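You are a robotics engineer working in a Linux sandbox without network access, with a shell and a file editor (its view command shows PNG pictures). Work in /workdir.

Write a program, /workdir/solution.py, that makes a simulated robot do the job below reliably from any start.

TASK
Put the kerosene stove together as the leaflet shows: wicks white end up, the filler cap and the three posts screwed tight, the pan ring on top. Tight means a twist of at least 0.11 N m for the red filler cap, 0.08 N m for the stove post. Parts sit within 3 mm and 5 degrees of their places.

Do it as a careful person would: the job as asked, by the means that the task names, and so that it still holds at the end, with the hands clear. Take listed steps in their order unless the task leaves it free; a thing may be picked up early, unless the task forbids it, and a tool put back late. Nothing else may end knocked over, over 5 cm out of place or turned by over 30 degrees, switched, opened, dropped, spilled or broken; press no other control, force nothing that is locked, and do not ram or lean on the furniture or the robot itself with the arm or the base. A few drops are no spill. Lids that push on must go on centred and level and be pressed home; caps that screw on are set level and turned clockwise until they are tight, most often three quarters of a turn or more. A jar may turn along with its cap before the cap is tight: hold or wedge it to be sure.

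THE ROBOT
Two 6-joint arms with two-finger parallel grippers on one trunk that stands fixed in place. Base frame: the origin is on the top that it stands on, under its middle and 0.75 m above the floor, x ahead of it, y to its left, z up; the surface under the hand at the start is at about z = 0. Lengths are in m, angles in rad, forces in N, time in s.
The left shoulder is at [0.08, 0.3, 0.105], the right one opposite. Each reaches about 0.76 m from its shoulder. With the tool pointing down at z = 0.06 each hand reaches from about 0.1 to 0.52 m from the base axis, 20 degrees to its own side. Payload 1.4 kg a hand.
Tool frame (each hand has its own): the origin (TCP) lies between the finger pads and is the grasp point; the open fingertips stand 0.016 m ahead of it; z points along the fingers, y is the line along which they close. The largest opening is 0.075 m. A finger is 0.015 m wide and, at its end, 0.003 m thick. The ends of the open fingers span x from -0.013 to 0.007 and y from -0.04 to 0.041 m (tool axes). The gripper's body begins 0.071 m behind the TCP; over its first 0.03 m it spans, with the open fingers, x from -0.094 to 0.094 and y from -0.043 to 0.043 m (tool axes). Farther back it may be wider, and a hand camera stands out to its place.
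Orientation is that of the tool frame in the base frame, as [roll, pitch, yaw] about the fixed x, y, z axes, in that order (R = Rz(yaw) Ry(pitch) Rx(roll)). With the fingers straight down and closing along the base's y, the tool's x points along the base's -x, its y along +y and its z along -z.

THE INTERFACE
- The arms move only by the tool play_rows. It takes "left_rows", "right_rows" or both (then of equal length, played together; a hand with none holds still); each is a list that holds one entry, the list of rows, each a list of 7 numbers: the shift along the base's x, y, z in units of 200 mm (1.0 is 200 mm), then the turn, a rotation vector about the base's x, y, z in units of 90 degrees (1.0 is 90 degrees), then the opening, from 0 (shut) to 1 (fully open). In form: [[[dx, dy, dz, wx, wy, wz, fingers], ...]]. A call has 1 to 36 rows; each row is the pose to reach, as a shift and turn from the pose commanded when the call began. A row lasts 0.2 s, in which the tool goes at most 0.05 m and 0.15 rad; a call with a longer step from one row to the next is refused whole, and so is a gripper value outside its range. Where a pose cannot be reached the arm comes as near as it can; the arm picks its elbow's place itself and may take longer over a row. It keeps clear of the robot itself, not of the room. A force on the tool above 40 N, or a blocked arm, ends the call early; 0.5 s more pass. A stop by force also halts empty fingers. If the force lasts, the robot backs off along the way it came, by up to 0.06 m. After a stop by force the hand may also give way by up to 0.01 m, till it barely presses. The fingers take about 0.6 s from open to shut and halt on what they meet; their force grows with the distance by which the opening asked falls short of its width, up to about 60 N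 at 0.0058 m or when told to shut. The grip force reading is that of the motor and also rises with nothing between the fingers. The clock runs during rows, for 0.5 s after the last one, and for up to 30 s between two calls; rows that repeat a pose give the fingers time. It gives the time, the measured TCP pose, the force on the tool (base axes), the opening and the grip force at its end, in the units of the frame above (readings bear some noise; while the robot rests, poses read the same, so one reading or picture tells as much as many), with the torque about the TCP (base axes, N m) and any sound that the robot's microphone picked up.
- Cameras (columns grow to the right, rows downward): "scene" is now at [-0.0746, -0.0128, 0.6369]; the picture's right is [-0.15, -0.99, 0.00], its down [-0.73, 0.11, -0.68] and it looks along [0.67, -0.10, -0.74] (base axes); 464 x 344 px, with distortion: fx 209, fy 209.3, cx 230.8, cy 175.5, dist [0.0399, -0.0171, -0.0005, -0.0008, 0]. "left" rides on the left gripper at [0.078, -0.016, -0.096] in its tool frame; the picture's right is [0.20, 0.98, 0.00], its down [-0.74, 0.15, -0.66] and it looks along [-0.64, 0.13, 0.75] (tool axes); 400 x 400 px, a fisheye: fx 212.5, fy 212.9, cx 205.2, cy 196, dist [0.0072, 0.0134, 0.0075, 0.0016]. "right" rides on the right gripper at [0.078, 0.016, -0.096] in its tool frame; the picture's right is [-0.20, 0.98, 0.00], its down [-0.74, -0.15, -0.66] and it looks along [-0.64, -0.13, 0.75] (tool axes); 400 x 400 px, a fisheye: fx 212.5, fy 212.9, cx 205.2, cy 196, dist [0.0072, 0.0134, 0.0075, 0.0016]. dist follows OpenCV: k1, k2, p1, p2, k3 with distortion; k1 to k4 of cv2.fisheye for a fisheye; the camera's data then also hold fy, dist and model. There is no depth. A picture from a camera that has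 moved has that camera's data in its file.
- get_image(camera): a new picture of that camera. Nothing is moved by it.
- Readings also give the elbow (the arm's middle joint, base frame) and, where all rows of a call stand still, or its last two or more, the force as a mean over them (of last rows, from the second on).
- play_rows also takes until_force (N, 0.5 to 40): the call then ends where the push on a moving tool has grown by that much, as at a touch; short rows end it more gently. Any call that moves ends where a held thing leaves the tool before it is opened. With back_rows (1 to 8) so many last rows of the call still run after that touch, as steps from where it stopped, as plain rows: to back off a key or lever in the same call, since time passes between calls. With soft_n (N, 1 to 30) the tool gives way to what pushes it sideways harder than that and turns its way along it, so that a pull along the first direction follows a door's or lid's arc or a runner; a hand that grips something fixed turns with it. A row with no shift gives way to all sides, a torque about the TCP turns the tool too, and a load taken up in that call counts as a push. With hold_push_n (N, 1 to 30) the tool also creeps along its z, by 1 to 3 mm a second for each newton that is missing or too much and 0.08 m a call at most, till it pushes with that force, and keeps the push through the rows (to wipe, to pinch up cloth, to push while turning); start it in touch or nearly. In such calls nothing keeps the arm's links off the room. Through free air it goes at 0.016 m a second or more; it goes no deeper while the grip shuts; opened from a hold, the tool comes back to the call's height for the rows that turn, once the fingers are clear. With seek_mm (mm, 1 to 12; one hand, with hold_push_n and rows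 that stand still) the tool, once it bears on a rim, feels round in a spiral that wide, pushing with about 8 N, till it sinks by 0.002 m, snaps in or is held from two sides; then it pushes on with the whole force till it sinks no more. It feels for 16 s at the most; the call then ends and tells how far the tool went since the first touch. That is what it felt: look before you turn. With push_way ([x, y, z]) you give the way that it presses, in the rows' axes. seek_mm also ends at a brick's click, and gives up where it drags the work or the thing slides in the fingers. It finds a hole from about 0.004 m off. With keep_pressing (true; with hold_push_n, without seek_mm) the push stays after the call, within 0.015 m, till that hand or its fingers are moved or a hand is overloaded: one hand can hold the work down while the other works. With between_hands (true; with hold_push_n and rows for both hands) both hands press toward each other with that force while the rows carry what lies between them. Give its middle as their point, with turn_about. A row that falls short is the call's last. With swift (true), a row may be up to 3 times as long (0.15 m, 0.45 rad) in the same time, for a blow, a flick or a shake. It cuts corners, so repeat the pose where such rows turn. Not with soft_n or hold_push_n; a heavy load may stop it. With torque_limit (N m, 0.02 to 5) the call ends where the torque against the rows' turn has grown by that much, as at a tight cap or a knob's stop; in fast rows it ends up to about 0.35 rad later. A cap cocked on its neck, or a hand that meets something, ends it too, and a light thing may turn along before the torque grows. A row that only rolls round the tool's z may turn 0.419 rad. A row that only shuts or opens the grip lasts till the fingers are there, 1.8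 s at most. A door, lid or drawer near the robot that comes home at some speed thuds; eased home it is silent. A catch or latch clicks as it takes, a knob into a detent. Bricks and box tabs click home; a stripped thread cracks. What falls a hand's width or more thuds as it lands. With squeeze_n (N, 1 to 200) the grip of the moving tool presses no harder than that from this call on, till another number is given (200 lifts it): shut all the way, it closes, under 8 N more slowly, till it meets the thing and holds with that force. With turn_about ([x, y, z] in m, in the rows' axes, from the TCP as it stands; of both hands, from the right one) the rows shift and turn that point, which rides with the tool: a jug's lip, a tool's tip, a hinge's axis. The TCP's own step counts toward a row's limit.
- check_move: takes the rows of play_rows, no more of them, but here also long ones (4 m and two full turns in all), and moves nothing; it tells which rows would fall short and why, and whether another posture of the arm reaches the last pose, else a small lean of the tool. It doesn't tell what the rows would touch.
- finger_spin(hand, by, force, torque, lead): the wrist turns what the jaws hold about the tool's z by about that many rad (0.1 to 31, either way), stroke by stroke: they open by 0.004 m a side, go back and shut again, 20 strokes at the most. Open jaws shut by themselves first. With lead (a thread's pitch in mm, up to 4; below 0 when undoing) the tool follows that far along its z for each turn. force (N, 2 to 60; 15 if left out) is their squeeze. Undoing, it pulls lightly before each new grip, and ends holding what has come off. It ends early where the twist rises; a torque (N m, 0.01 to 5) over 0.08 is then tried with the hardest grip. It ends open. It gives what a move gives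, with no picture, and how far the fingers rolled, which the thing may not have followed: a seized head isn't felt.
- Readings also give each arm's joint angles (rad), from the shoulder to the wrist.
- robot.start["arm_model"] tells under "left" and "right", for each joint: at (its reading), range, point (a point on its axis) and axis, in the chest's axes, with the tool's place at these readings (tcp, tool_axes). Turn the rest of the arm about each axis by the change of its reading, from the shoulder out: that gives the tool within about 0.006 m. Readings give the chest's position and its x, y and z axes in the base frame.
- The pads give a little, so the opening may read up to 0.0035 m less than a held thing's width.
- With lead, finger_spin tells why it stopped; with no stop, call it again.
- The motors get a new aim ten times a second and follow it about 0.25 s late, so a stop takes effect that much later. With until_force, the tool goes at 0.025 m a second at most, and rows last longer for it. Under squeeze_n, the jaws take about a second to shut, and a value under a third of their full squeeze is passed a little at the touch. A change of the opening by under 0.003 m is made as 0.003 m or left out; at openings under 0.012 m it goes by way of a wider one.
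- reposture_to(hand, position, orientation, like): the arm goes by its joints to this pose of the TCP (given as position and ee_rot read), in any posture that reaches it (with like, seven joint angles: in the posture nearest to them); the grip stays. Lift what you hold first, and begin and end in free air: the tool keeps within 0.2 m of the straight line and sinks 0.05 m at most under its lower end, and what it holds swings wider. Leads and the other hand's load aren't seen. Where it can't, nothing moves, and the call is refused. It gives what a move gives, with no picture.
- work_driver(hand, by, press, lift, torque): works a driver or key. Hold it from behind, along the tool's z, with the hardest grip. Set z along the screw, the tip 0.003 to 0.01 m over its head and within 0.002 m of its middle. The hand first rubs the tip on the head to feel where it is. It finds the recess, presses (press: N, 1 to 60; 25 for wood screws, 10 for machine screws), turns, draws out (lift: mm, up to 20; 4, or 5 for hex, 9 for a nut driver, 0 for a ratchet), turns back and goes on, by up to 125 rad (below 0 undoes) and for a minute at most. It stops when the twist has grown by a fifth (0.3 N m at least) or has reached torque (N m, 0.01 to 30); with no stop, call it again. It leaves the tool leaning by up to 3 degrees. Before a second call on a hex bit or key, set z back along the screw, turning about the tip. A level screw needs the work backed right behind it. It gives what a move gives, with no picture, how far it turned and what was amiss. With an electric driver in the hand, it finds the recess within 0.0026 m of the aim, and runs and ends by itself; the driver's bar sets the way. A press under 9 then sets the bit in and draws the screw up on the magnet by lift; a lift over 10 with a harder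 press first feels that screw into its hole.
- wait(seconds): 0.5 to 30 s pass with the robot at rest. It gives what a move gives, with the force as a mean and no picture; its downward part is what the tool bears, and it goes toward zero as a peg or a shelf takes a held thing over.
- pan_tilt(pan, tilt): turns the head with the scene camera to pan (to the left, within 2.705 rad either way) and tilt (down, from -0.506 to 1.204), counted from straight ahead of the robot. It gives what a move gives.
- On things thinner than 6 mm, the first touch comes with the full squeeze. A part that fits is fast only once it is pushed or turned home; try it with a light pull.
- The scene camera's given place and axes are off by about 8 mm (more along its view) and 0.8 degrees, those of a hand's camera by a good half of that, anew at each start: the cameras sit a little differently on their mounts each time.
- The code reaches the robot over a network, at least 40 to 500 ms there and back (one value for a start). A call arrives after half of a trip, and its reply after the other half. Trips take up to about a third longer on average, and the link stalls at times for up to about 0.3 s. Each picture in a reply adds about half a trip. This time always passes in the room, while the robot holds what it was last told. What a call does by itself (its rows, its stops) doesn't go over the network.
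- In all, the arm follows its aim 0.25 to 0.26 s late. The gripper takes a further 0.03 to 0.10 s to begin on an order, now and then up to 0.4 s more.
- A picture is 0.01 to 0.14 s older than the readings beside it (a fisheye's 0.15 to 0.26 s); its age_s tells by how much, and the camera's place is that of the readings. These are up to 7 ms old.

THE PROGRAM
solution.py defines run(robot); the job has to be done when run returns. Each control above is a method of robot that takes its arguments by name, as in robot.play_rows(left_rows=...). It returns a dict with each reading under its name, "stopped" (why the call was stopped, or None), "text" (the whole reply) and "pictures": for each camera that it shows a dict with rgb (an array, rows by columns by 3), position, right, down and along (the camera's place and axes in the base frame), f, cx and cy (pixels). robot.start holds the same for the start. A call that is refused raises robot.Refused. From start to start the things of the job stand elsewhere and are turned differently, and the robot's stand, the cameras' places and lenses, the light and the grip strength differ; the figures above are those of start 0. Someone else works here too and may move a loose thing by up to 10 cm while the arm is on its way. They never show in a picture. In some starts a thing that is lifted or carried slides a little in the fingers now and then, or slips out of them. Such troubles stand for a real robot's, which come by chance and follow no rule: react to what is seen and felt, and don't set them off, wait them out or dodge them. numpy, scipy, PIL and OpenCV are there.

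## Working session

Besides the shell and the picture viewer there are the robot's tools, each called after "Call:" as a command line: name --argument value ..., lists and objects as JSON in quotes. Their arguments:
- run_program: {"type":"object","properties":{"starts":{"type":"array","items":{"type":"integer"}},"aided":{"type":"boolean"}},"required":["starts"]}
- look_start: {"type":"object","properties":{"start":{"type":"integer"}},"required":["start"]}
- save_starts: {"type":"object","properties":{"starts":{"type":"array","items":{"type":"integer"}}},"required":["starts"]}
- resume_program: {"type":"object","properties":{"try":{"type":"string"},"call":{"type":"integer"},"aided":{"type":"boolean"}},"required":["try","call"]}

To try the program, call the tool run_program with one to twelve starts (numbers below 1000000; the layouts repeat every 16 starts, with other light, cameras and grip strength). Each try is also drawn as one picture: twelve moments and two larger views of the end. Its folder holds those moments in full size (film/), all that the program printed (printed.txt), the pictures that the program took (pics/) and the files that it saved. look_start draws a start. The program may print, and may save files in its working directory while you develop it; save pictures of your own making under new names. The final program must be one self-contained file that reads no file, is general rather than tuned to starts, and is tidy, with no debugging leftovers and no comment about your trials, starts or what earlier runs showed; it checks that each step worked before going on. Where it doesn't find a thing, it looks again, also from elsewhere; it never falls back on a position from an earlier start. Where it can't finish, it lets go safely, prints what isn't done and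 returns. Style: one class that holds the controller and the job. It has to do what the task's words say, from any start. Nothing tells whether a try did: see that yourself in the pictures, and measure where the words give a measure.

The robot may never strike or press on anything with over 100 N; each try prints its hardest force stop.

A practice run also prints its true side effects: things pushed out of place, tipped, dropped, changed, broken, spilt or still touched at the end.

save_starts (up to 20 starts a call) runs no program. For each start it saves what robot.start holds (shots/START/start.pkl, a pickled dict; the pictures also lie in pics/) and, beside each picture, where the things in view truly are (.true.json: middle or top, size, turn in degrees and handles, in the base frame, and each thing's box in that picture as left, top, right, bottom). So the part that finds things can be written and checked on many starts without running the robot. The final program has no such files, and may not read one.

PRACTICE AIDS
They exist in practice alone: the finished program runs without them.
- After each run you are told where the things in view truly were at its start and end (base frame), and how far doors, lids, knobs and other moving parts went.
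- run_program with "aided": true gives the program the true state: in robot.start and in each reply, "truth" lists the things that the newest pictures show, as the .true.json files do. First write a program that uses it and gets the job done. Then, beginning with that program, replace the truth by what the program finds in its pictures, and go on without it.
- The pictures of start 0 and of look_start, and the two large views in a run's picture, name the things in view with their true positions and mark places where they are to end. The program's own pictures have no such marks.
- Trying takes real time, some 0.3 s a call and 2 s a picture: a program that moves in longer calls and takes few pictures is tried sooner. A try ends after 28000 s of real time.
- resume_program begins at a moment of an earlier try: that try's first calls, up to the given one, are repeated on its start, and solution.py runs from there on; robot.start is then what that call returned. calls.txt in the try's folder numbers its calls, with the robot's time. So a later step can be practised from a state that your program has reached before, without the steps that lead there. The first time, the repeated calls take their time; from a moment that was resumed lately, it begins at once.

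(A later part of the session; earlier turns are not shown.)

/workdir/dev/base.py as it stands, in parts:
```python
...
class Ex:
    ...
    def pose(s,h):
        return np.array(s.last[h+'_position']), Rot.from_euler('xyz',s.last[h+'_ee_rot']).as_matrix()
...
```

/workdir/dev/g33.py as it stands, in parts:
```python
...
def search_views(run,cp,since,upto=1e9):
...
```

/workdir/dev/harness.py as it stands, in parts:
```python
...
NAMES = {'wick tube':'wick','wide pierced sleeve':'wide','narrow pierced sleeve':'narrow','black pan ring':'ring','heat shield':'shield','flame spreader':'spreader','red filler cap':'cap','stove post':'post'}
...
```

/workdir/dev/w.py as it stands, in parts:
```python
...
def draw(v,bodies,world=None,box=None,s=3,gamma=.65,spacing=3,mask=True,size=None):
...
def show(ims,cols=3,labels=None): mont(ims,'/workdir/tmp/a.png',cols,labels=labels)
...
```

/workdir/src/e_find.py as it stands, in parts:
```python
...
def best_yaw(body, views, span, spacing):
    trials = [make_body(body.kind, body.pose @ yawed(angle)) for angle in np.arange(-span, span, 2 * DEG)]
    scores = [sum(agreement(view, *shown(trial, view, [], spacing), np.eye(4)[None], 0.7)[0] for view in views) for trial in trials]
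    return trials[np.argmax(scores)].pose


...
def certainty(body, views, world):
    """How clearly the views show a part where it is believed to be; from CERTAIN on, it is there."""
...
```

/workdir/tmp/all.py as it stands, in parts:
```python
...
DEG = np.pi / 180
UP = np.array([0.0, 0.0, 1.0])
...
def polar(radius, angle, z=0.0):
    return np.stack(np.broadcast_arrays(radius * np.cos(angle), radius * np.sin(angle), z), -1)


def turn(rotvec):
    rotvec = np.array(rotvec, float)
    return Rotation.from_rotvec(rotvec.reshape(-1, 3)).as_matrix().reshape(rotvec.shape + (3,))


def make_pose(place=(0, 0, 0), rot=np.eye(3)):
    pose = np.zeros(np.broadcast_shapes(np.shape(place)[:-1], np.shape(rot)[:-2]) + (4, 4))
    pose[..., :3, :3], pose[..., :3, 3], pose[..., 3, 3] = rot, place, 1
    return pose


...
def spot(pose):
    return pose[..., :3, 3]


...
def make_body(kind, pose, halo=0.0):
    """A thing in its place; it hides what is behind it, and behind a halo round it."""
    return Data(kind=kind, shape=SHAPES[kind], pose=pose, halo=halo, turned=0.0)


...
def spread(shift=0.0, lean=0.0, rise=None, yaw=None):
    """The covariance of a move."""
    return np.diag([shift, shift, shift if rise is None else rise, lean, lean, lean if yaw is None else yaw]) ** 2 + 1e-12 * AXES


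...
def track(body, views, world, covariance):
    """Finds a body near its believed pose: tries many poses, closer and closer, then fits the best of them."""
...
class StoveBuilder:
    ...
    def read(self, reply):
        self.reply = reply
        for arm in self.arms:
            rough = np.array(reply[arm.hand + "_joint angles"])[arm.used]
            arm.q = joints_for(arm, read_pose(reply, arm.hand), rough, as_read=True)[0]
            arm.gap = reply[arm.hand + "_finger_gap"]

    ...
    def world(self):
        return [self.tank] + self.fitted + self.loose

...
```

```bash
cd /workdir && cut -c1-260 runs/022_start52/log.txt | head -70
```

```text
[0] TODO 016_start52 13 shield 0.5 2
[479] checkpoint step13
[479] === PICK shield left score 0.05 pitch 50 az -20 -50 sweep 0 [ 53.  318.3   0. ] t 1267.1
[480] travel calls 1 cpu 0.0 ('left', array([-1. , -1.4,  2.2]), 't', 1272.6)
[482] glide calls 1 cpu 0.0 ('left', True, array([-0.9, -0.6, -4.8,  0.3,  0.5,  0.4]))
[482] settle calls 0 cpu 0.0 [-0.9 -0.5 -2.8  0.3  0.5  0.4]
[483] set_fingers calls 1 cpu 0.0 ('left', 'gap', 0.003, 50.6)
[483] picked cert 0.68 [ 53.7 318.4   0.4   0.1   0.1 -16.4] gap 0.003 ('TRUE', array([ 56., 318.]), -1, 'tilt', 2) 
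[484] lift calls 1 cpu 0.0 ('left', 0.045, 'z', 0.13)
[485] travel calls 1 cpu 0.1 ('right', array([-1.4,  1.3,  1.4]), 't', 1284.1)
[486] rows 10 15
[488] PRINT let fall
[489] travel calls 1 cpu 0.0 ('left', array([3.5, 1.8, 4.3]), 't', 1293.6)
[490] travel calls 1 cpu 0.1 ('right', array([ 1.6,  0.8, -4. ]), 't', 1297.5)
[492] find_stove calls 4 cpu 0.6 (array([328.8, -56.8,   9. ,   0. ,   0. ,  -3.8]), 'reg 663/775 271/334 479/548')
[493] travel calls 1 cpu 0.1 ('left', array([-0.4, -2.9, -5.1]), 't', 1305.1)
[495] PRINT the heat shield isn't at its site
[495] SEAT shield reg 466/498 340/373 cert 0.30 [ 2.9 -2.3 -6.2  0.2  3.6  0. ] ('TRUE', array([196., 221.]), -23, 'tilt', 90, 'yaw', -36.0, 'tank', array([ 0.317, -0.046]), -93.0) mine [328.8 -56.8  -3.8] t 1305.1 
[496] travel calls 1 cpu 0.1 ('left', array([2.1, 1.8, 4.5]), 't', 1311.2)
[497] travel calls 1 cpu 0.1 ('right', array([ 2.6,  2.3, -0.4]), 't', 1314.9)
[499] travel calls 1 cpu 0.0 ('right', array([-0.8,  1.2, -2.2]), 't', 1317.9)
[501] travel calls 1 cpu 0.1 ('right', array([0.6, 0.2, 4.1]), 't', 1322.2)
[503] travel calls 1 cpu 0.0 ('left', array([-2.3,  1.6,  1.3]), 't', 1326.0)
[505] travel calls 1 cpu 0.0 ('left', array([2.5, 0.5, 0.1]), 't', 1330.8)
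[507] travel calls 1 cpu 0.0 ('right', array([2.2, 0.8, 3.5]), 't', 1334.0)
[509] travel calls 1 cpu 0.0 ('left', array([ 3.2,  0.9, -1.4]), 't', 1337.4)
[510] look_for calls 15 cpu 62.7 [('shield', array([162.9, 187.8,  61.2, -72.3,  51.8,   4.7]))]
[510] === PICK shield left score -0.08 pitch 50 az 14 -50 sweep 0 [162.9 187.8  61.2] t 1337.4
[511] travel calls 1 cpu 0.1 ('left', array([ 1.6, -0.2, -2.8]), 't', 1373.8)
[513] glide calls 1 cpu 0.0 ('left', True, array([ 0.5,  1.7, -4.2, -0.1, -0. ,  0.1]))
[518] settle calls 5 cpu 0.0 [ 0.1 -2.  -2.4  1.5 -5.3 -1. ]
[519] set_fingers calls 1 cpu 0.0 ('left', 'gap', 0.0036, 51.4)
[519] picked cert 0.71 [162.9 191.4  56.3 -84.3  31.8 -19. ] gap 0.0036 ('TRUE', array([195., 223.]), -23, 'tilt', 88) 
[520] lift calls 1 cpu 0.0 ('left', 0.046, 'z', 0.175)
[521] travel calls 1 cpu 0.1 ('right', array([-1.2, -1.7,  1.1]), 't', 1391.7)
[523] travel calls 1 cpu 0.4 ('left', array([-2.4,  1. , -4.2]), 't', 1398.1)
[525] glide calls 1 cpu 0.0 ('left', True, array([-3. ,  2.2, -8.1,  1.5,  1. , -0. ]))
[527] find_held calls 2 cpu 1.0 ('reg 627/735 171/184 206/225 459/543', [(101, 119), (57, 79)], 'at', array([ -7.5,   4.8, 111.1,   0.6,   1.6, -50.6]), 'pinch', array([  5.9, -61.2,  80.9]), ('TRUE', array([-7.,  4.]), 109, 'tilt', 2), '')
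[528] glide calls 1 cpu 0.0 ('left', True, array([-3.7,  2.4, -6.2,  1. ,  0.9, -0.4]))
[530] settle calls 2 cpu 0.0 [-0.5  0.1 -2.4  0.9 -0.3 -1.5]
[532] find_held calls 2 cpu 1.0 ('reg 193/218 449/534', [(106, 122), (69, 76)], 'at', array([ -2. ,   0.3, 112.1,   0.4,  -1. , -51.3]), 'pinch', array([  6.6, -60.6,  80.9]), ('TRUE', array([-3.,  0.]), 111, 'tilt', 1), '')
[533] settle calls 1 cpu 0.0 [-0.5  0.1 -1.5  0.9 -1.  -1.7]
[535] glide calls 1 cpu 0.0 ('left', True, array([-0.4,  0. ,  2.8, -0.2, -0.1, -0. ]))
[537] find_held calls 2 cpu 1.0 ('reg 205/227 410/490', [(113, 122), (65, 81)], 'at', array([  0.1,  -0.3, 100. ,  -0. ,  -0. , -50. ]), 'pinch', array([  6.3, -60.8,  80.8]), ('TRUE', array([ 0., -1.]), 100, 'tilt', 0), '')
[537] put calls 17 cpu 4.4 ('t', 1416.4)
[538] set_fingers calls 1 cpu 0.0 ('left', 'gap', 0.0126, 0.0)
[539] lift calls 1 cpu 0.0 ('left', 0.04, 'z', 0.238)
[541] SEAT shield reg 337/394 412/505 cert 0.67 [-0.1 -0.3 -0.3  0.1  0.2  0. ] ('TRUE', array([ 0., -1.]), 100, 'tilt', 0, 'yaw', 3.0, 'tank', array([ 0.317, -0.046]), -93.0) mine [329.5 -57.7  -3.7] t 1421.5 
[541] checkpoint step14
[541] === PICK ring right score 1.67 pitch 39 az -61 60 sweep 0 [ 135.2 -271.8   -0. ] t 1421.5
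[542] travel calls 1 cpu 0.1 ('right', array([-5.2, -1. , -6.4]), 't', 1432.0)
[544] glide calls 1 cpu 0.0 ('right', True, array([ 2.1,  1.1, -0.4,  0. , -1.3,  0.4]))
[547] settle calls 3 cpu 0.0 [ 2.  -0.2  0.6 -1.5  0.8  4. ]
[548] set_fingers calls 1 cpu 0.0 ('right', 'gap', 0.0036, 51.0)
[548] picked cert 0.69 [ 130.7 -267.     0.3   -0.    -0.1 -117.3] gap 0.0036 ('TRUE', array([ 122., -281.]), 0, 'tilt', 0) 
[549] lift calls 1 cpu 0.0 ('right', 0.045, 'z', 0.058)
[550] travel calls 1 cpu 0.0 ('left', array([-1.7,  1.4,  7.6]), 't', 1447.2)
[552] travel calls 1 cpu 0.2 ('right', array([  1.1,  -0.2, -11.9]), 't', 1454.5)
[554] glide calls 1 cpu 0.0 ('right', True, array([ 0.4,  0.9, -8.5, -1.2,  2. , -0.2]))
[556] find_held calls 2 cpu 3.7 ('reg 416/502 394/459 399/470 226/279', [(122, 176), (164, 254)], 'at', array([  2.6,   2.7, 226.2,  -0.9,   1.4,   0. ]), 'pinch', array([27.6, 50. , 15.1]), ('TRUE', array([3., 1.]), 222, 'tilt', 2), '')
[557] glide calls 1 cpu 0.0 ('right', True, array([-0.2,  0.2, -5.3, -0.9,  1.3, -0.1]))
[561] settle calls 4 cpu 0.0 [ 0.3 -0.6 -0.9 -0.6  0.5  0.1]
[563] find_held calls 2 cpu 3.5 ('reg 410/499 214/277', [(120, 175), (155, 253)], 'at', array([ -2.1,  -4.3, 226.8,   1.1,  -1. ,   0.4]), 'pinch', array([27.3, 50. , 15.1]), ('TRUE', array([-3., -6.]), 225, 'tilt', 1), '')
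[567] settle calls 4 cpu 0.0 [ 0.1 -0.3  0.4 -0.1  0.6  0.1]
[569] glide calls 1 cpu 0.0 ('right', True, array([ 0.9,  0.6,  3.2,  0.4, -0.2,  0. ]))
[571] find_held calls 2 cpu 3.7 ('reg 398/502 246/323', [(111, 167), (145, 239)], 'at', array([  0.8,   0.4, 202.1,   0.7,  -0. ,   0.3]), 'pinch', array([27.5, 50.3, 15. ]), ('TRUE', array([1., 0.]), 202, 'tilt', 0), '')
[571] put calls 22 cpu 12.0 ('t', 1482.0)
[572] set_fingers calls 1 cpu 0.0 ('right', 'gap', 0.0138, 0.0)
[573] lift calls 1 cpu 0.0 ('right', 0.04, 'z', 0.279)
[575] SEAT ring reg 260/345 324/339 cert 0.58 [-1.1  1.7  1.2 -0.3 -0.2 -0. ] ('TRUE', array([1., 0.]), 202, 'tilt', 0, 'yaw', 27.0, 'tank', array([ 0.317, -0.046]), -93.0) mine [331.2 -57.6  -3.8] t 1490.0 
```

View /workdir/runs/022_start52/film.png

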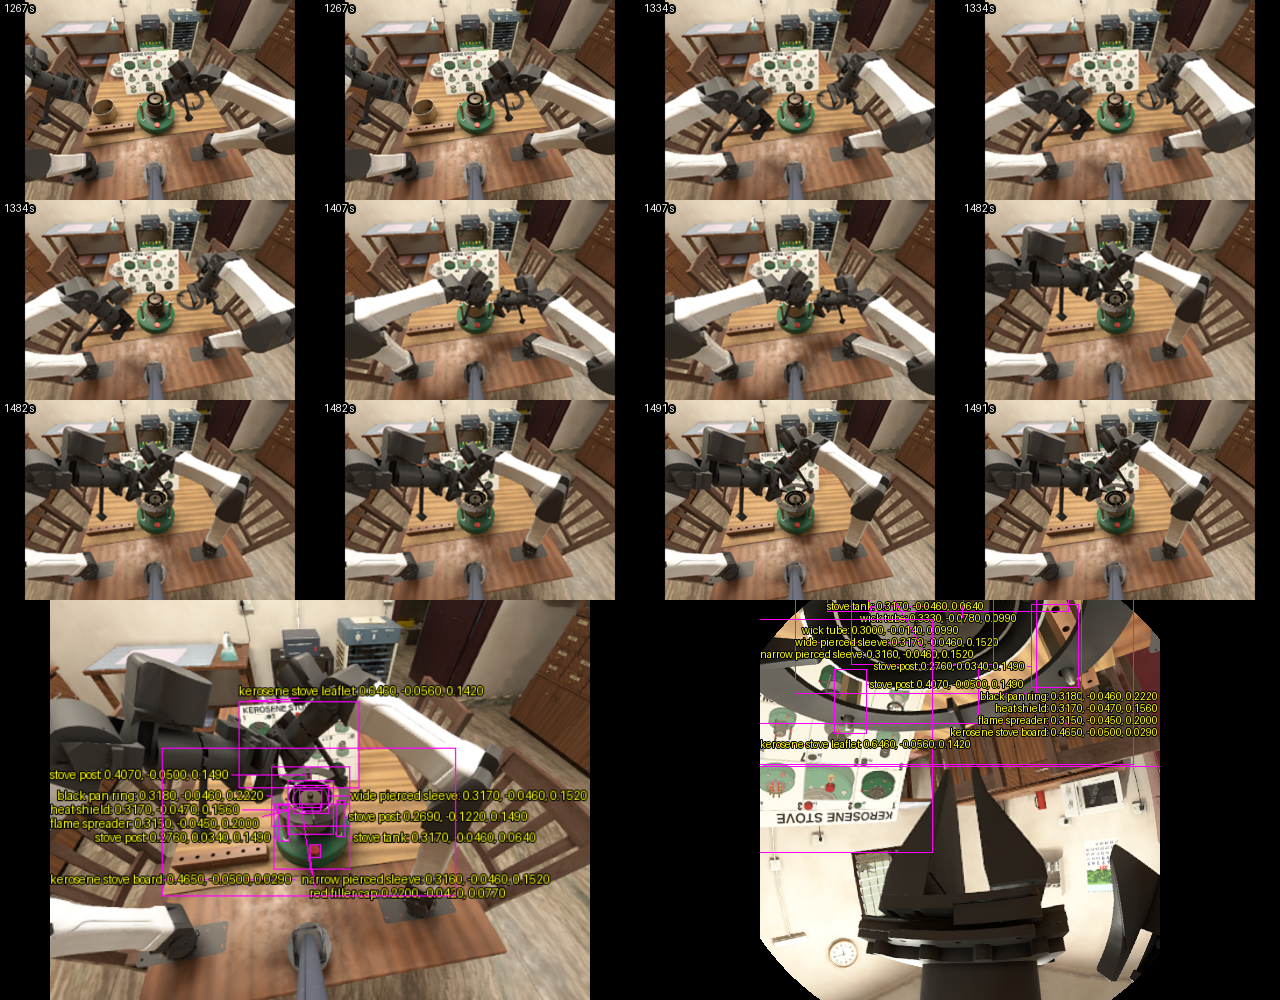

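```bash
cd /workdir && printf '016_start52 13 ring 0.55 2\n016_start52 13 shield 0.72 1\n' > tmp/todo.txt
```

```text
(no output)
```

Call:
resume_program --try "016_start52" --call 479 --aided true

```text
start 52: the program ran to its end; ended at 1708 s after 157 calls; force stops 0; side effects: none; picture: runs/023_start52/film.png
truly, at the start (base frame, m): stove tank middle [0.32, -0.05, 0.064], turned -90.0 degrees; wick tube middle [0.26, 0.12, 0.066], turned -90.0 degrees; wick tube middle [0.26, 0.162, 0.066], turned -90.0 degrees; wick tube middle [0.26, 0.33, 0.066], turned -90.0 degrees; wick tube middle [0.26, 0.204, 0.066], turned -90.0 degrees; wick tube middle [0.26, 0.246, 0.066], turned -90.0 degrees; wide pierced sleeve middle [0.27, -0.405, 0.052], turned 0.0 degrees; wick tube middle [0.26, 0.288, 0.066], turned -90.0 degrees; narrow pierced sleeve middle [0.255, -0.295, 0.052], turned 0.0 degrees; black pan ring middle [0.44, -0.325, 0.02], turned -90.0 degrees; heat shield middle [0.38, 0.269, 0.056], turned 4.0 degrees; flame spreader middle [0.23, -0.215, 0.022], turned 0.0 degrees; red filler cap middle [0.365, 0.135, 0.017], turned 0.0 degrees; stove post middle [0.487, 0.03, 0.085], turned -90.0 degrees; stove post middle [0.487, -0.05, 0.085], turned -90.0 degrees; stove post middle [0.487, -0.13, 0.085], turned -90.0 degrees
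truly, at the end (base frame, m): stove tank middle [0.317, -0.046, 0.064], turned -93.0 degrees; wide pierced sleeve middle [0.316, -0.046, 0.152], turned 59.0 degrees; narrow pierced sleeve middle [0.316, -0.046, 0.152], turned 64.0 degrees; black pan ring middle [0.501, -0.122, 0.053], turned -26.0 degrees; heat shield middle [0.317, -0.047, 0.156], turned -24.0 degrees; flame spreader middle [0.315, -0.045, 0.2], turned 56.0 degrees; red filler cap middle [0.22, -0.042, 0.077], turned -34.0 degrees; stove post middle [0.275, 0.034, 0.149], turned -83.0 degrees; stove post middle [0.268, -0.122, 0.149], turned -112.0 degrees; stove post middle [0.407, -0.05, 0.149], turned -112.0 degrees; kerosene stove board middle [0.465, -0.05, 0.029], turned -90.0 degrees
let fall
the pan ring isn't where it was
no pan ring is to be found
the pan ring isn't where it was
no pan ring is to be found
no pan ring is to be found
no hand can get at the pan ring
ine 1594, in experiment
    for kind, place in STEPS[int(step):int(step) + int(mode)]: b.mount(kind, make_pose(place * [1, 1, 0]))
                                                               ~~~~~~~^^^^^^^^^^^^^^^^^^^^^^^^^^^^^^^^^^^^
  File "solution.py", line 1566, in mount
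    def mount(b, kind, site): checkpoint(b, 'step%d' % len(b.fitted)); m(b, kind, site)
                                                                       ~^^^^^^^^^^^^^^^
  File "solution.py", line 1430, in mount
    raise RuntimeError(f"the {hold.name} can't be fitted")
RuntimeError: the pan ring can't be fitted

calls 636 pics 69 real 1168 cpu 548 MB 409
```

Call:
resume_program --try "016_start52" --call 479 --aided true

```text
start 52: the program ran to its end; ended at 1381 s after 53 calls; force stops 0; side effects: none; picture: runs/024_start52/film.png
truly, at the start (base frame, m): stove tank middle [0.32, -0.05, 0.064], turned -90.0 degrees; wick tube middle [0.26, 0.12, 0.066], turned -90.0 degrees; wick tube middle [0.26, 0.162, 0.066], turned -90.0 degrees; wick tube middle [0.26, 0.33, 0.066], turned -90.0 degrees; wick tube middle [0.26, 0.204, 0.066], turned -90.0 degrees; wick tube middle [0.26, 0.246, 0.066], turned -90.0 degrees; wide pierced sleeve middle [0.27, -0.405, 0.052], turned 0.0 degrees; wick tube middle [0.26, 0.288, 0.066], turned -90.0 degrees; narrow pierced sleeve middle [0.255, -0.295, 0.052], turned 0.0 degrees; black pan ring middle [0.44, -0.325, 0.02], turned -90.0 degrees; heat shield middle [0.38, 0.269, 0.056], turned 4.0 degrees; flame spreader middle [0.23, -0.215, 0.022], turned 0.0 degrees; red filler cap middle [0.365, 0.135, 0.017], turned 0.0 degrees; stove post middle [0.487, 0.03, 0.085], turned -90.0 degrees; stove post middle [0.487, -0.05, 0.085], turned -90.0 degrees; stove post middle [0.487, -0.13, 0.085], turned -90.0 degrees
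truly, at the end (base frame, m): stove tank middle [0.317, -0.046, 0.064], turned -93.0 degrees; wide pierced sleeve middle [0.316, -0.046, 0.152], turned 59.0 degrees; narrow pierced sleeve middle [0.317, -0.046, 0.152], turned 64.0 degrees; black pan ring middle [0.44, -0.325, 0.02], turned -90.0 degrees; heat shield middle [0.317, -0.047, 0.156], turned -92.0 degrees; flame spreader middle [0.317, -0.045, 0.2], turned 56.0 degrees; red filler cap middle [0.22, -0.042, 0.077], turned -34.0 degrees; stove post middle [0.276, 0.034, 0.149], turned -83.0 degrees; stove post middle [0.269, -0.122, 0.149], turned -112.0 degrees; stove post middle [0.407, -0.05, 0.149], turned -112.0 degrees; kerosene stove board middle [0.465, -0.05, 0.029], turned -90.0 degrees; kerosene stove leaflet middle [0.648, -0.056, 0.142], turned -91.0 degrees
let fall
the heat shield isn't at its site
calls 532 pics 21 real 185 cpu 14 MB 266
```

```bash
cd /workdir && grep -v "travel calls\|glide calls\|settle calls" runs/023_start52/log.txt | cut -c1-260 | tail -42 | head -30; echo; grep -v "travel calls\|glide calls\|settle calls" runs/024_start52/log.txt | cut -c1-260 | tail -18
```

```text
[557] PRINT no pan ring is to be found
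[561] find_stove calls 4 cpu 0.6 (array([328.4, -56.4,   9. ,   0. ,   0. ,  -3.7]), 'reg 239/303 454/513')
[565] look_for calls 4 cpu 1.0 [('ring', array([176.3, -70.9,   0. ,   0. ,  -0. , -43.7]))]
[565] === PICK ring right score -0.50 pitch 47 az 73 0 sweep 0 [176.3 -70.9   0. ] t 1471.0
[567] picked cert 0.23 [ 175.   -73.1   -0.4   -0.    -0.  -163. ] gap 0.024 ('TRUE', array([184., -76.]), 0, 'tilt', 19) 
[567] PRINT the pan ring isn't where it was
[568] set_fingers calls 1 cpu 0.0 ('right', 'gap', 0.024, 0.2)
[569] lift calls 1 cpu 0.0 ('right', 0.04, 'z', 0.102)
[572] find_stove calls 3 cpu 0.5 (array([329. , -57.2,   9. ,   0. ,   0. ,  -3.8]), 'reg 252/304 464/538')
[595] look_for calls 23 cpu 231.7 []
[595] PRINT no pan ring is to be found
[598] find_stove calls 3 cpu 0.5 (array([328.9, -57.3,   9. ,   0. ,   0. ,  -4. ]), 'reg 242/297 446/509')
[619] look_for calls 21 cpu 101.9 []
[619] PRINT no pan ring is to be found
[622] find_stove calls 3 cpu 0.6 (array([329. , -57.1,   9. ,   0. ,   0. ,  -4. ]), 'reg 243/300 437/508')
[636] look_for calls 14 cpu 100.5 [('ring', array([-142.1, -160.8,   97.1,   -8.3, -103.3,   11.5]))]
[636] PRINT no hand can get at the pan ring
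[636] Traceback (most recent call last):
  File "solution.py", line 1501, in run
    try: experiment(spy)
         ~~~~~~~~~~^^^^^
  File "solution.py", line 1594, in experiment
    for kind, place in STEPS[int(step):int(step) + int(mode)]: b.mount(kind, make_pose(place * [1, 1, 0]))
                                                               ~~~~~~~^^^^^^^^^^^^^^^^^^^^^^^^^^^^^^^^^^^^
  File "solution.py", line 1566, in mount
    def mount(b, kind, site): checkpoint(b, 'step%d' % len(b.fitted)); m(b, kind, site)
                                                                       ~^^^^^^^^^^^^^^^
  File "solution.py", line 1430, in mount
    raise RuntimeError(f"the {hold.name} can't be fitted")
RuntimeError: the pan ring can't be fitted

[488] rows 14 19
[490] PRINT let fall
[494] find_stove calls 4 cpu 0.6 (array([328.6, -57.1,   9. ,   0. ,   0. ,  -3.8]), 'reg 658/774 285/343 505/569')
[497] PRINT the heat shield isn't at its site
[497] SEAT shield reg 449/486 350/388 cert 0.29 [ 1.7 -2.8 -3.9  0.   4.6 -0. ] ('TRUE', array([173., 201.]), 0, 'tilt', 180, 'yaw', -73.0, 'tank', array([ 0.317, -0.046]), -93.0) mine [328.6 -57.1  -3.8] t 1308.2 
[507] look_for calls 10 cpu 2.8 [('shield', array([167.8, 207.4,   0. ,  -0. ,   0. ,   3.8]))]
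[507] === PICK shield left score 0.05 pitch 50 az -30 -50 sweep 0 [167.8 207.4   0. ] t 1333.3
[511] set_fingers calls 1 cpu 0.0 ('left', 'gap', 0.003, 51.0)
[511] picked cert 0.70 [167.8 208.1  -0.6   0.   -0.  -26.2] gap 0.003 ('TRUE', array([169., 204.]), 0, 'tilt', 179) 
[512] lift calls 1 cpu 0.0 ('left', 0.045, 'z', 0.131)
[519] find_held calls 2 cpu 1.0 ('reg 588/699 168/182 195/222 448/549', [(110, 124), (69, 82)], 'at', array([ -7.5,  -0.1, 113.9,   0.7,   0.9, -50.7]), 'pinch', array([  4.8, -60.8,  88.5]), ('TRUE', array([-7., -1.]), 113, 'tilt', 179), '')
[524] find_held calls 2 cpu 1.1 ('reg 186/209 452/573', [(114, 126), (66, 79)], 'at', array([  0.3,   1. , 114. ,   0.2,  -1.1, -50.1]), 'pinch', array([  4.9, -60.7,  88.5]), ('TRUE', array([-1.,  1.]), 113, 'tilt', 179), '')
[528] find_held calls 2 cpu 1.1 ('reg 192/220 402/490', [(93, 119), (57, 62)], 'at', array([ -0.3,  -0.7,  99.9,   0.5,   0.1, -50.2]), 'pinch', array([  4.5, -61. ,  88.7]), ('TRUE', array([-1., -1.]), 100, 'tilt', 179), '')
[528] put calls 16 cpu 4.5 ('t', 1374.8)
[529] set_fingers calls 1 cpu 0.0 ('left', 'gap', 0.0129, 0.1)
[530] lift calls 1 cpu 0.0 ('left', 0.04, 'z', 0.247)
[532] SEAT shield reg 316/374 397/497 cert 0.69 [-0.5 -0.2 -0.5  0.3  0.3  0. ] ('TRUE', array([ 0., -1.]), 100, 'tilt', 180, 'yaw', -92.0, 'tank', array([ 0.317, -0.046]), -93.0) mine [329.7 -57.9  -3.6] t 1380.3 
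[532] PRINT calls 532 pics 21 real 185 cpu 14 MB 266
```

View /workdir/runs/023_start52/film.png

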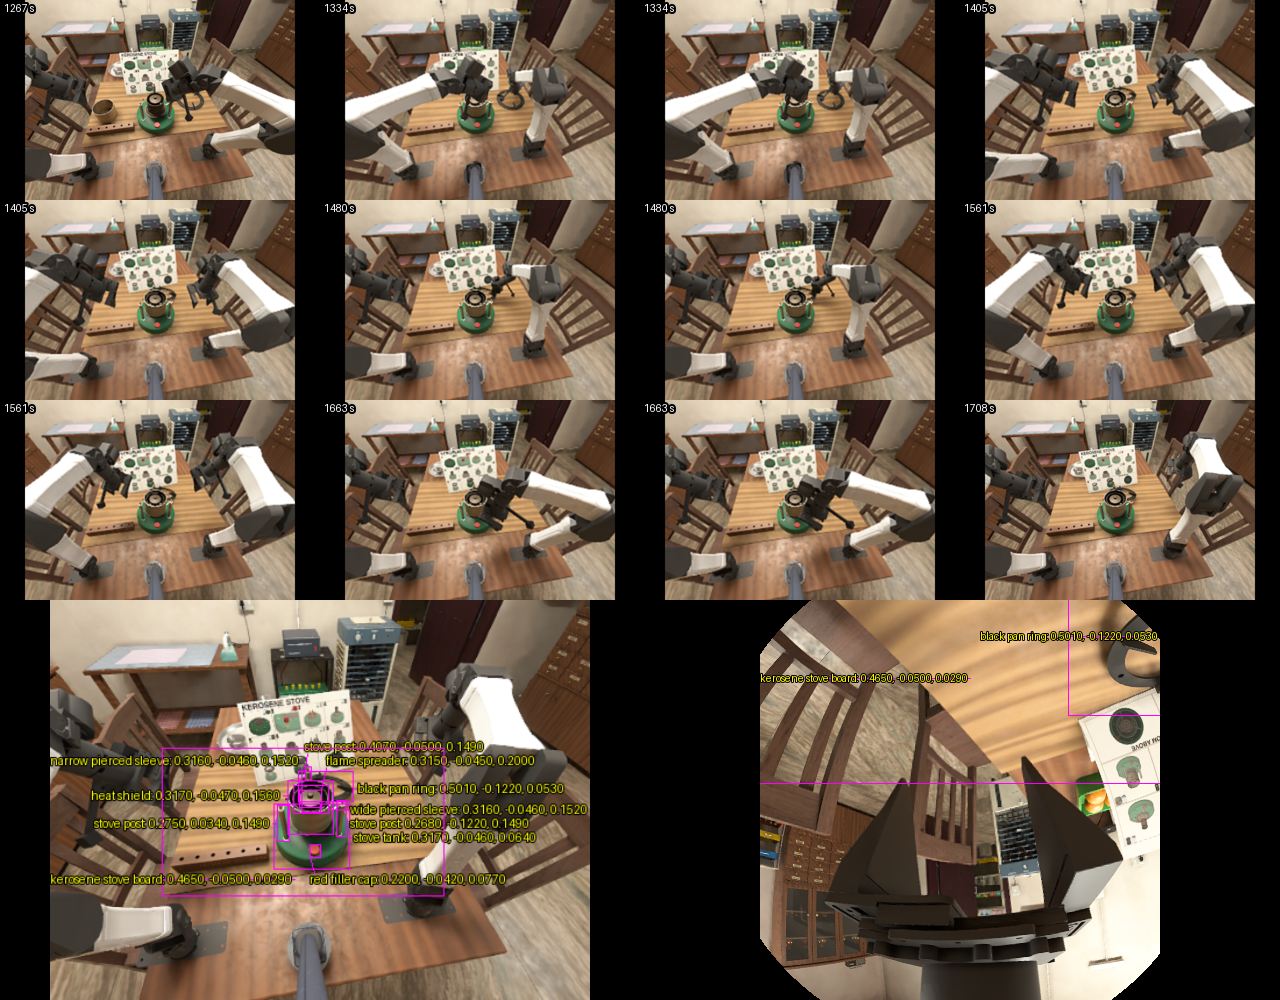

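```bash
cd /workdir && cat dev/g33.py; grep -v "glide calls\|settle calls" runs/023_start52/log.txt | cut -c1-200 | sed -n 18,62p; sed -n 1,60p dev/w.py
```

```text
exec(open('/workdir/dev/w.py').read())
def search_views(run,cp,since,upto=1e9):
    b=builder(run,cp); out=[]; S=stream(f'/workdir/runs/{run}/log.pkl'); next(S); T=None
    for a in b.arms: a.bias=np.eye(4); a.held=None
    for n,name,kw,o in S:
        if n>upto: break
        if 'left_position' in o and n>=since-3: b.read(o)
        if name=='get_image' and kw['camera']!='scene' and n>=since:
            for p in o['pictures'].values(): p['rgb']=cv2.imdecode(p['rgb'],1)
            b.robot=Data(get_image=lambda camera:o); out.append(b.look(b.arms[kw['camera']=='right'])); T=(T or [])+(o.get('truth') or [])
    return b,out,T
def cases():
    b,V,T=search_views('015_start41','step13',607,620); b.shift_stove(yawed(.8*DEG,[.3051,-.0109,0])); yield '41',b,V[:7],T
    for d in sorted(glob.glob('/workdir/runs/*/cp_dropped.pkl')):
        run=d.split('/')[-2]; n=pickle.load(open(d,'rb'))[0]; b,V,T=search_views(run,'dropped',n+2); yield run,b,V,T
if __name__=='__main__':
    ims=[]
    for name,b,V,T in cases():
        t=[t for t in T if t['name']=='heat shield'][-1]; print(name,len(V),t['centre'],t['tilt'])
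        if name[:3] in('020','021','019'):
            V=sorted(V,key=lambda v:np.linalg.norm(spot(v.pose)-t['centre']))
            ims+=[draw(v,[],box=around(v,t['centre'],75),s=2,gamma=.8) for v in V[:3]]
    show(ims,3)
[507] === PICK ring right score 1.67 pitch 39 az -61 60 sweep 0 [ 134.2 -271.    -0. ] t 1314.6
[508] travel calls 1 cpu 0.2 ('right', array([3. , 3.5, 0.9]), 't', 1324.2)
[515] set_fingers calls 1 cpu 0.0 ('right', 'gap', 0.0036, 50.5)
[515] picked cert 0.65 [ 128.7 -267.9    0.1   -0.1   -0.1 -117.5] gap 0.0036 ('TRUE', array([ 122., -282.]), 0, 'tilt', 0) 
[516] lift calls 1 cpu 0.0 ('right', 0.045, 'z', 0.063)
[517] travel calls 1 cpu 0.0 ('left', array([-0.2,  0.3,  6.4]), 't', 1340.6)
[518] rows 16 21
[520] PRINT let fall
[521] travel calls 1 cpu 0.0 ('left', array([2.9, 1.5, 0.5]), 't', 1350.8)
[522] travel calls 1 cpu 0.0 ('right', array([-2.6, -0.8,  7.5]), 't', 1354.8)
[524] find_stove calls 4 cpu 0.6 (array([329.6, -56.9,   9. ,   0. ,   0. ,  -3.8]), 'reg 413/498 248/297 442/501')
[525] travel calls 1 cpu 0.0 ('left', array([-2.8,  3.3, -3.6]), 't', 1358.9)
[527] travel calls 1 cpu 0.0 ('left', array([-1.7,  1.9,  3.1]), 't', 1362.0)
[528] look_for calls 4 cpu 1.0 [('ring', array([177.3, -70.3,   0. ,   0. ,   0. ,  -2.5]))]
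[528] === PICK ring right score 1.68 pitch 39 az 54 60 sweep 0 [177.3 -70.3   0. ] t 1362.0
[529] travel calls 1 cpu 0.0 ('right', array([-1.8, -2.9, -1.5]), 't', 1367.9)
[530] picked cert 0.26 [176.3 -73.7  -1.   -0.    0.    0.3] gap 0.0246 ('TRUE', array([184., -76.]), 0, 'tilt', 19) 
[530] PRINT the pan ring isn't where it was
[531] set_fingers calls 1 cpu 0.0 ('right', 'gap', 0.0246, 0.1)
[532] lift calls 1 cpu 0.0 ('right', 0.04, 'z', 0.1)
[533] travel calls 1 cpu 0.0 ('left', array([ 1.4, -0.2,  3.8]), 't', 1375.7)
[534] travel calls 1 cpu 0.0 ('right', array([0.6, 1.4, 4.5]), 't', 1379.7)
[536] find_stove calls 4 cpu 0.6 (array([328.7, -56.6,   9. ,   0. ,   0. ,  -3.9]), 'reg 251/300 445/513')
[537] travel calls 1 cpu 0.0 ('right', array([ 0.8,  0.8, -2.4]), 't', 1384.1)
[539] travel calls 1 cpu 0.0 ('left', array([ 0.6,  0.1, -2.6]), 't', 1387.5)
[541] travel calls 1 cpu 0.0 ('right', array([-0.2, -0.1,  2.7]), 't', 1392.1)
[543] travel calls 1 cpu 0.0 ('right', array([-0.8, -1.4,  1.2]), 't', 1395.6)
[545] travel calls 1 cpu 0.0 ('right', array([0.3, 0.6, 0.9]), 't', 1401.8)
[547] travel calls 1 cpu 0.0 ('left', array([-1.4, -0. ,  3.6]), 't', 1404.9)
[549] travel calls 1 cpu 0.1 ('right', array([ 1.7,  1.9, -4.3]), 't', 1409.2)
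[551] travel calls 1 cpu 0.1 ('right', array([ 2.3,  0. , -0.5]), 't', 1443.8)
[552] travel calls 1 cpu 0.0 ('left', array([-2.5, -0.2, -1.4]), 't', 1446.8)
[554] travel calls 1 cpu 0.1 ('right', array([ 0.2, -0.2,  1.6]), 't', 1450.9)
[556] travel calls 1 cpu 0.1 ('right', array([-2.7,  2.4, -3.3]), 't', 1455.8)
[557] look_for calls 21 cpu 96.5 []
[557] PRINT no pan ring is to be found
[558] travel calls 1 cpu 0.0 ('left', array([2.6, 2.1, 0.7]), 't', 1459.7)
[559] travel calls 1 cpu 0.0 ('right', array([-2. , -0.7,  0.8]), 't', 1463.3)
[561] find_stove calls 4 cpu 0.6 (array([328.4, -56.4,   9. ,   0. ,   0. ,  -3.7]), 'reg 239/303 454/513')
[562] travel calls 1 cpu 0.0 ('right', array([-1.5,  1.9,  0.5]), 't', 1468.0)
[564] travel calls 1 cpu 0.0 ('right', array([ 0.5,  0.2, -3.7]), 't', 1471.0)
[565] look_for calls 4 cpu 1.0 [('ring', array([176.3, -70.9,   0. ,   0. ,  -0. , -43.7]))]
[565] === PICK ring right score -0.50 pitch 47 az 73 0 sweep 0 [176.3 -70.9   0. ] t 1471.0
[566] travel calls 1 cpu 0.0 ('right', array([ 1.4, -4.1,  1.4]), 't', 1478.1)
[567] picked cert 0.23 [ 175.   -73.1   -0.4   -0.    -0.  -163. ] gap 0.024 ('TRUE', array([184., -76.]), 0, 'tilt', 19) 
import pickle,glob,time,sys,json,os
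open('/workdir/tmp/all.py','w').write(''.join(open(_f).read() for _f in sorted(glob.glob('/workdir/src/[a-z]_*.py')))); exec(compile(open('/workdir/tmp/all.py').read(),'/workdir/tmp/all.py','exec'))
sys.path.insert(0,'/workdir/dev'); from mont import mont; from zoom import zoom
np.set_printoptions(precision=4,suppress=True,linewidth=170,legacy='1.25')
def start(i): return pickle.load(open(f'/workdir/shots/{i}/start.pkl','rb'))
def truth(i): return json.load(open(glob.glob(f'/workdir/shots/{i}/pics/*scene.true.json')[0]))['things']
def draw(v,bodies,world=None,box=None,s=3,gamma=.65,spacing=3,mask=True,size=None):
    H,W=v.rgb.shape[:2]; x0,y0,x1,y1=[int(a) for a in (box or (0,0,W,H))]; x0=max(x0,0);y0=max(y0,0)
    if size: s=size/(x1-x0)
    z=zoom(v.rgb.astype(np.uint8),x0,y0,x1,y1,s,gamma,0); C=[(255,0,255),(0,255,255),(255,255,0),(255,0,0),(0,80,255)]
    for i,b in enumerate(bodies):
        P=shown(b,v,world or bodies,spacing)[0]
        if not len(P): continue
        for u,w in project(v,P[in_sight(v,P)] if mask else P): cv2.circle(z,(int((u-x0+.5)*s*16-8),int((w-y0+.5)*s*16-8)),13,C[i%5],-1,cv2.LINE_AA,4)
    return z
def around(v,p,r=50):
    u,w=project(v,np.array(p)); u=int(np.clip(u,r,v.rgb.shape[1]-r)); w=int(np.clip(w,r,v.rgb.shape[0]-r)); return (u-r,w-r,u+r,w+r)

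def lastrun(k=-1): return sorted(glob.glob('/workdir/runs/*'),key=lambda p:(int(os.path.basename(p).split('_')[0]),os.path.getmtime(p)))[k]
def mm(m): return (np.r_[m[:3] * 1000, m[3:] / DEG]).round(1)
def show(ims,cols=3,labels=None): mont(ims,'/workdir/tmp/a.png',cols,labels=labels)
def stream(path):
    with open(path,'rb') as f:
        while True:
            try: yield pickle.load(f)
            except EOFError: return
def load(run): return [(n,tag,views,[make_body(x.kind,x.pose) for x in bodies],[make_body(x.kind,x.pose) for x in world]) for n,tag,views,bodies,world in stream(f'/workdir/runs/{run}/views.pkl')]
def load_log(run):
    L=list(stream(f'/workdir/runs/{run}/log.pkl'))
    if len(L)==1 and isinstance(L[0],tuple): return L[0]
    for l in L[1:]:
        for p in (l[3].get('pictures') or {}).values(): p['rgb']=cv2.imdecode(p['rgb'],1)
    return L[0],L[1:]
def revive(v):
    w=make_view(dict(rgb=v.rgb,right=v.pose[:3,0],down=v.pose[:3,1],along=v.pose[:3,2],position=spot(v.pose),f=v.focal[0],fy=v.focal[1],cx=v.centre[0],cy=v.centre[1],dist=v.dist,model='fisheye' if v.fisheye else ''))
    w.free=v.free.copy(); return w
NAMES = {'wick tube':'wick','wide pierced sleeve':'wide','narrow pierced sleeve':'narrow','black pan ring':'ring','heat shield':'shield','flame spreader':'spreader','red filler cap':'cap','stove post':'post','stove tank':'tank'}
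def builder(run,cp='step0'):
    b=StoveBuilder.__new__(StoveBuilder); n,d=pickle.load(open(f'/workdir/runs/{run}/cp_{cp}.pkl','rb')); b.__dict__.update(d)
    for x in b.world(): x.halo=0; x.shape=SHAPES[x.kind]
    for a in b.arms: a.adrift=False; a.used=np.arange(7)!=2
    return b
def all_views(run,upto=1e9,since=0):
    """every hand picture of a run as (call, view), posed by the calibrated arms"""
    b=builder(run); st,LOG=load_log(run); out=[]
    for a in b.arms: a.q=a.rest
    for n,name,kw,o in LOG:
        if n>upto: break
        if 'left_position' in o:
            for a in b.arms: a.q=joints_for(a,read_pose(o,a.hand),a.q,as_read=True)[0]; a.gap=o[a.hand+'_finger_gap']
        if name=='get_image' and kw['camera']!='scene' and n>=since:
            b.robot=Data(get_image=lambda camera:o); v=b.look(b.arms[kw['camera']=='right']); v.truth=o.get('truth'); v.tool=[tool_pose(a) for a in b.arms]; out.append((n,v))
    return b,st,out
def true_bodies(b,things):
    T=[t for t in things if t['name']=='stove tank'][0]; base=b.tank.pose@make_pose([-T['centre'][0],-T['centre'][1],-.009])
    return [make_body(NAMES[t['name']],base@yawed((t['yaw']+90)*DEG,[*t['centre'][:2],t['foot_top_z'][0]])) for t in things if t['name'] in NAMES and t['name']!='stove tank']
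def scatter(series,xr,yr,title='',size=260,step=(10,5),line=False):
    im=np.full((size,size,3),255,np.uint8); X=lambda x:int((x-xr[0])/(xr[1]-xr[0])*size); Y=lambda y:int(size-(y-yr[0])/(yr[1]-yr[0])*size)
    for x in np.arange(np.ceil(xr[0]/step[0])*step[0],xr[1],step[0]): cv2.line(im,(X(x),0),(X(x),size),(120,)*3 if abs(x)<1e-9 else (225,)*3)
    for y in np.arange(np.ceil(yr[0]/step[1])*step[1],yr[1],step[1]): cv2.line(im,(0,Y(y)),(size,Y(y)),(120,)*3 if abs(y)<1e-9 else (225,)*3)
```

```bash
cd /workdir && cat > dev/g35.py <<'EOF'
__name__='x'; exec(open('/workdir/dev/g33.py').read())
b,V,T=search_views('023_start52','step14',537,557); b.loose=[x for x in b.loose if x.kind!='ring']
t=[t for t in T if NAMES.get(t['name'])=='ring'][-1]; tk=[t for t in T if t['name']=='stove tank'][-1]; c=np.array(t['centre'])+np.r_[spot(b.tank.pose)[:2]-tk['centre'][:2],0]; print(len(V),c,t)
best=[]
for lean,az in [(19,a) for a in range(-60,20,10)]:
    rot=turn(polar(lean*DEG,(az+90)*DEG)); x=make_body('ring',make_pose(c-rot@(.011*UP),rot)); W=b.world()
    track(x,V,W,spread(.006,.1)); x.pose=best_yaw(x,V,60*DEG,3); track(x,V,W,spread(.002,.03)); print(az,'%.2f'%certainty(x,V,W),'%.2f'%certainty(x,V[:7],W),spot(x.pose),np.arccos(x.pose[2,2])/DEG); best.append((certainty(x,V,W),x))
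x=max(best,key=lambda p:p[0])[1]; pickle.dump(x.pose,open('/workdir/tmp/ringpose.pkl','wb'))
show([draw(v,[x],b.world()+[x],s=1,gamma=.8) for v in V[:9]],3)
EOF
python3 dev/g35.py 2>&1 | tail -12 | cut -c1-300
```

```text
10 [ 0.5144 -0.1346  0.053 ] {'name': 'black pan ring', 'centre': [0.501, -0.122, 0.053], 'size': [0.208, 0.208, 0.022], 'yaw': -26.0, 'tilt': 19, 'foot_top_z': [0.009, 0.097]}
-60 0.54 0.55 [ 0.5053 -0.1353  0.0437] 18.44675657681941
-50 0.54 0.55 [ 0.5053 -0.1353  0.0437] 18.468297839573484
-40 0.43 0.45 [ 0.5685 -0.1326  0.0416] 34.38742825175184
-30 0.37 0.36 [ 0.5378 -0.1426  0.0408] 36.09047840405466
-20 0.37 0.37 [ 0.5435 -0.1205  0.0458] 31.6673471816005
-10 0.39 0.38 [ 0.5399 -0.1168  0.0433] 37.543088876532266
0 0.37 0.36 [ 0.5373 -0.1304  0.039 ] 34.252571075949504
10 0.37 0.36 [ 0.5394 -0.1293  0.0377] 34.07792093884053
```

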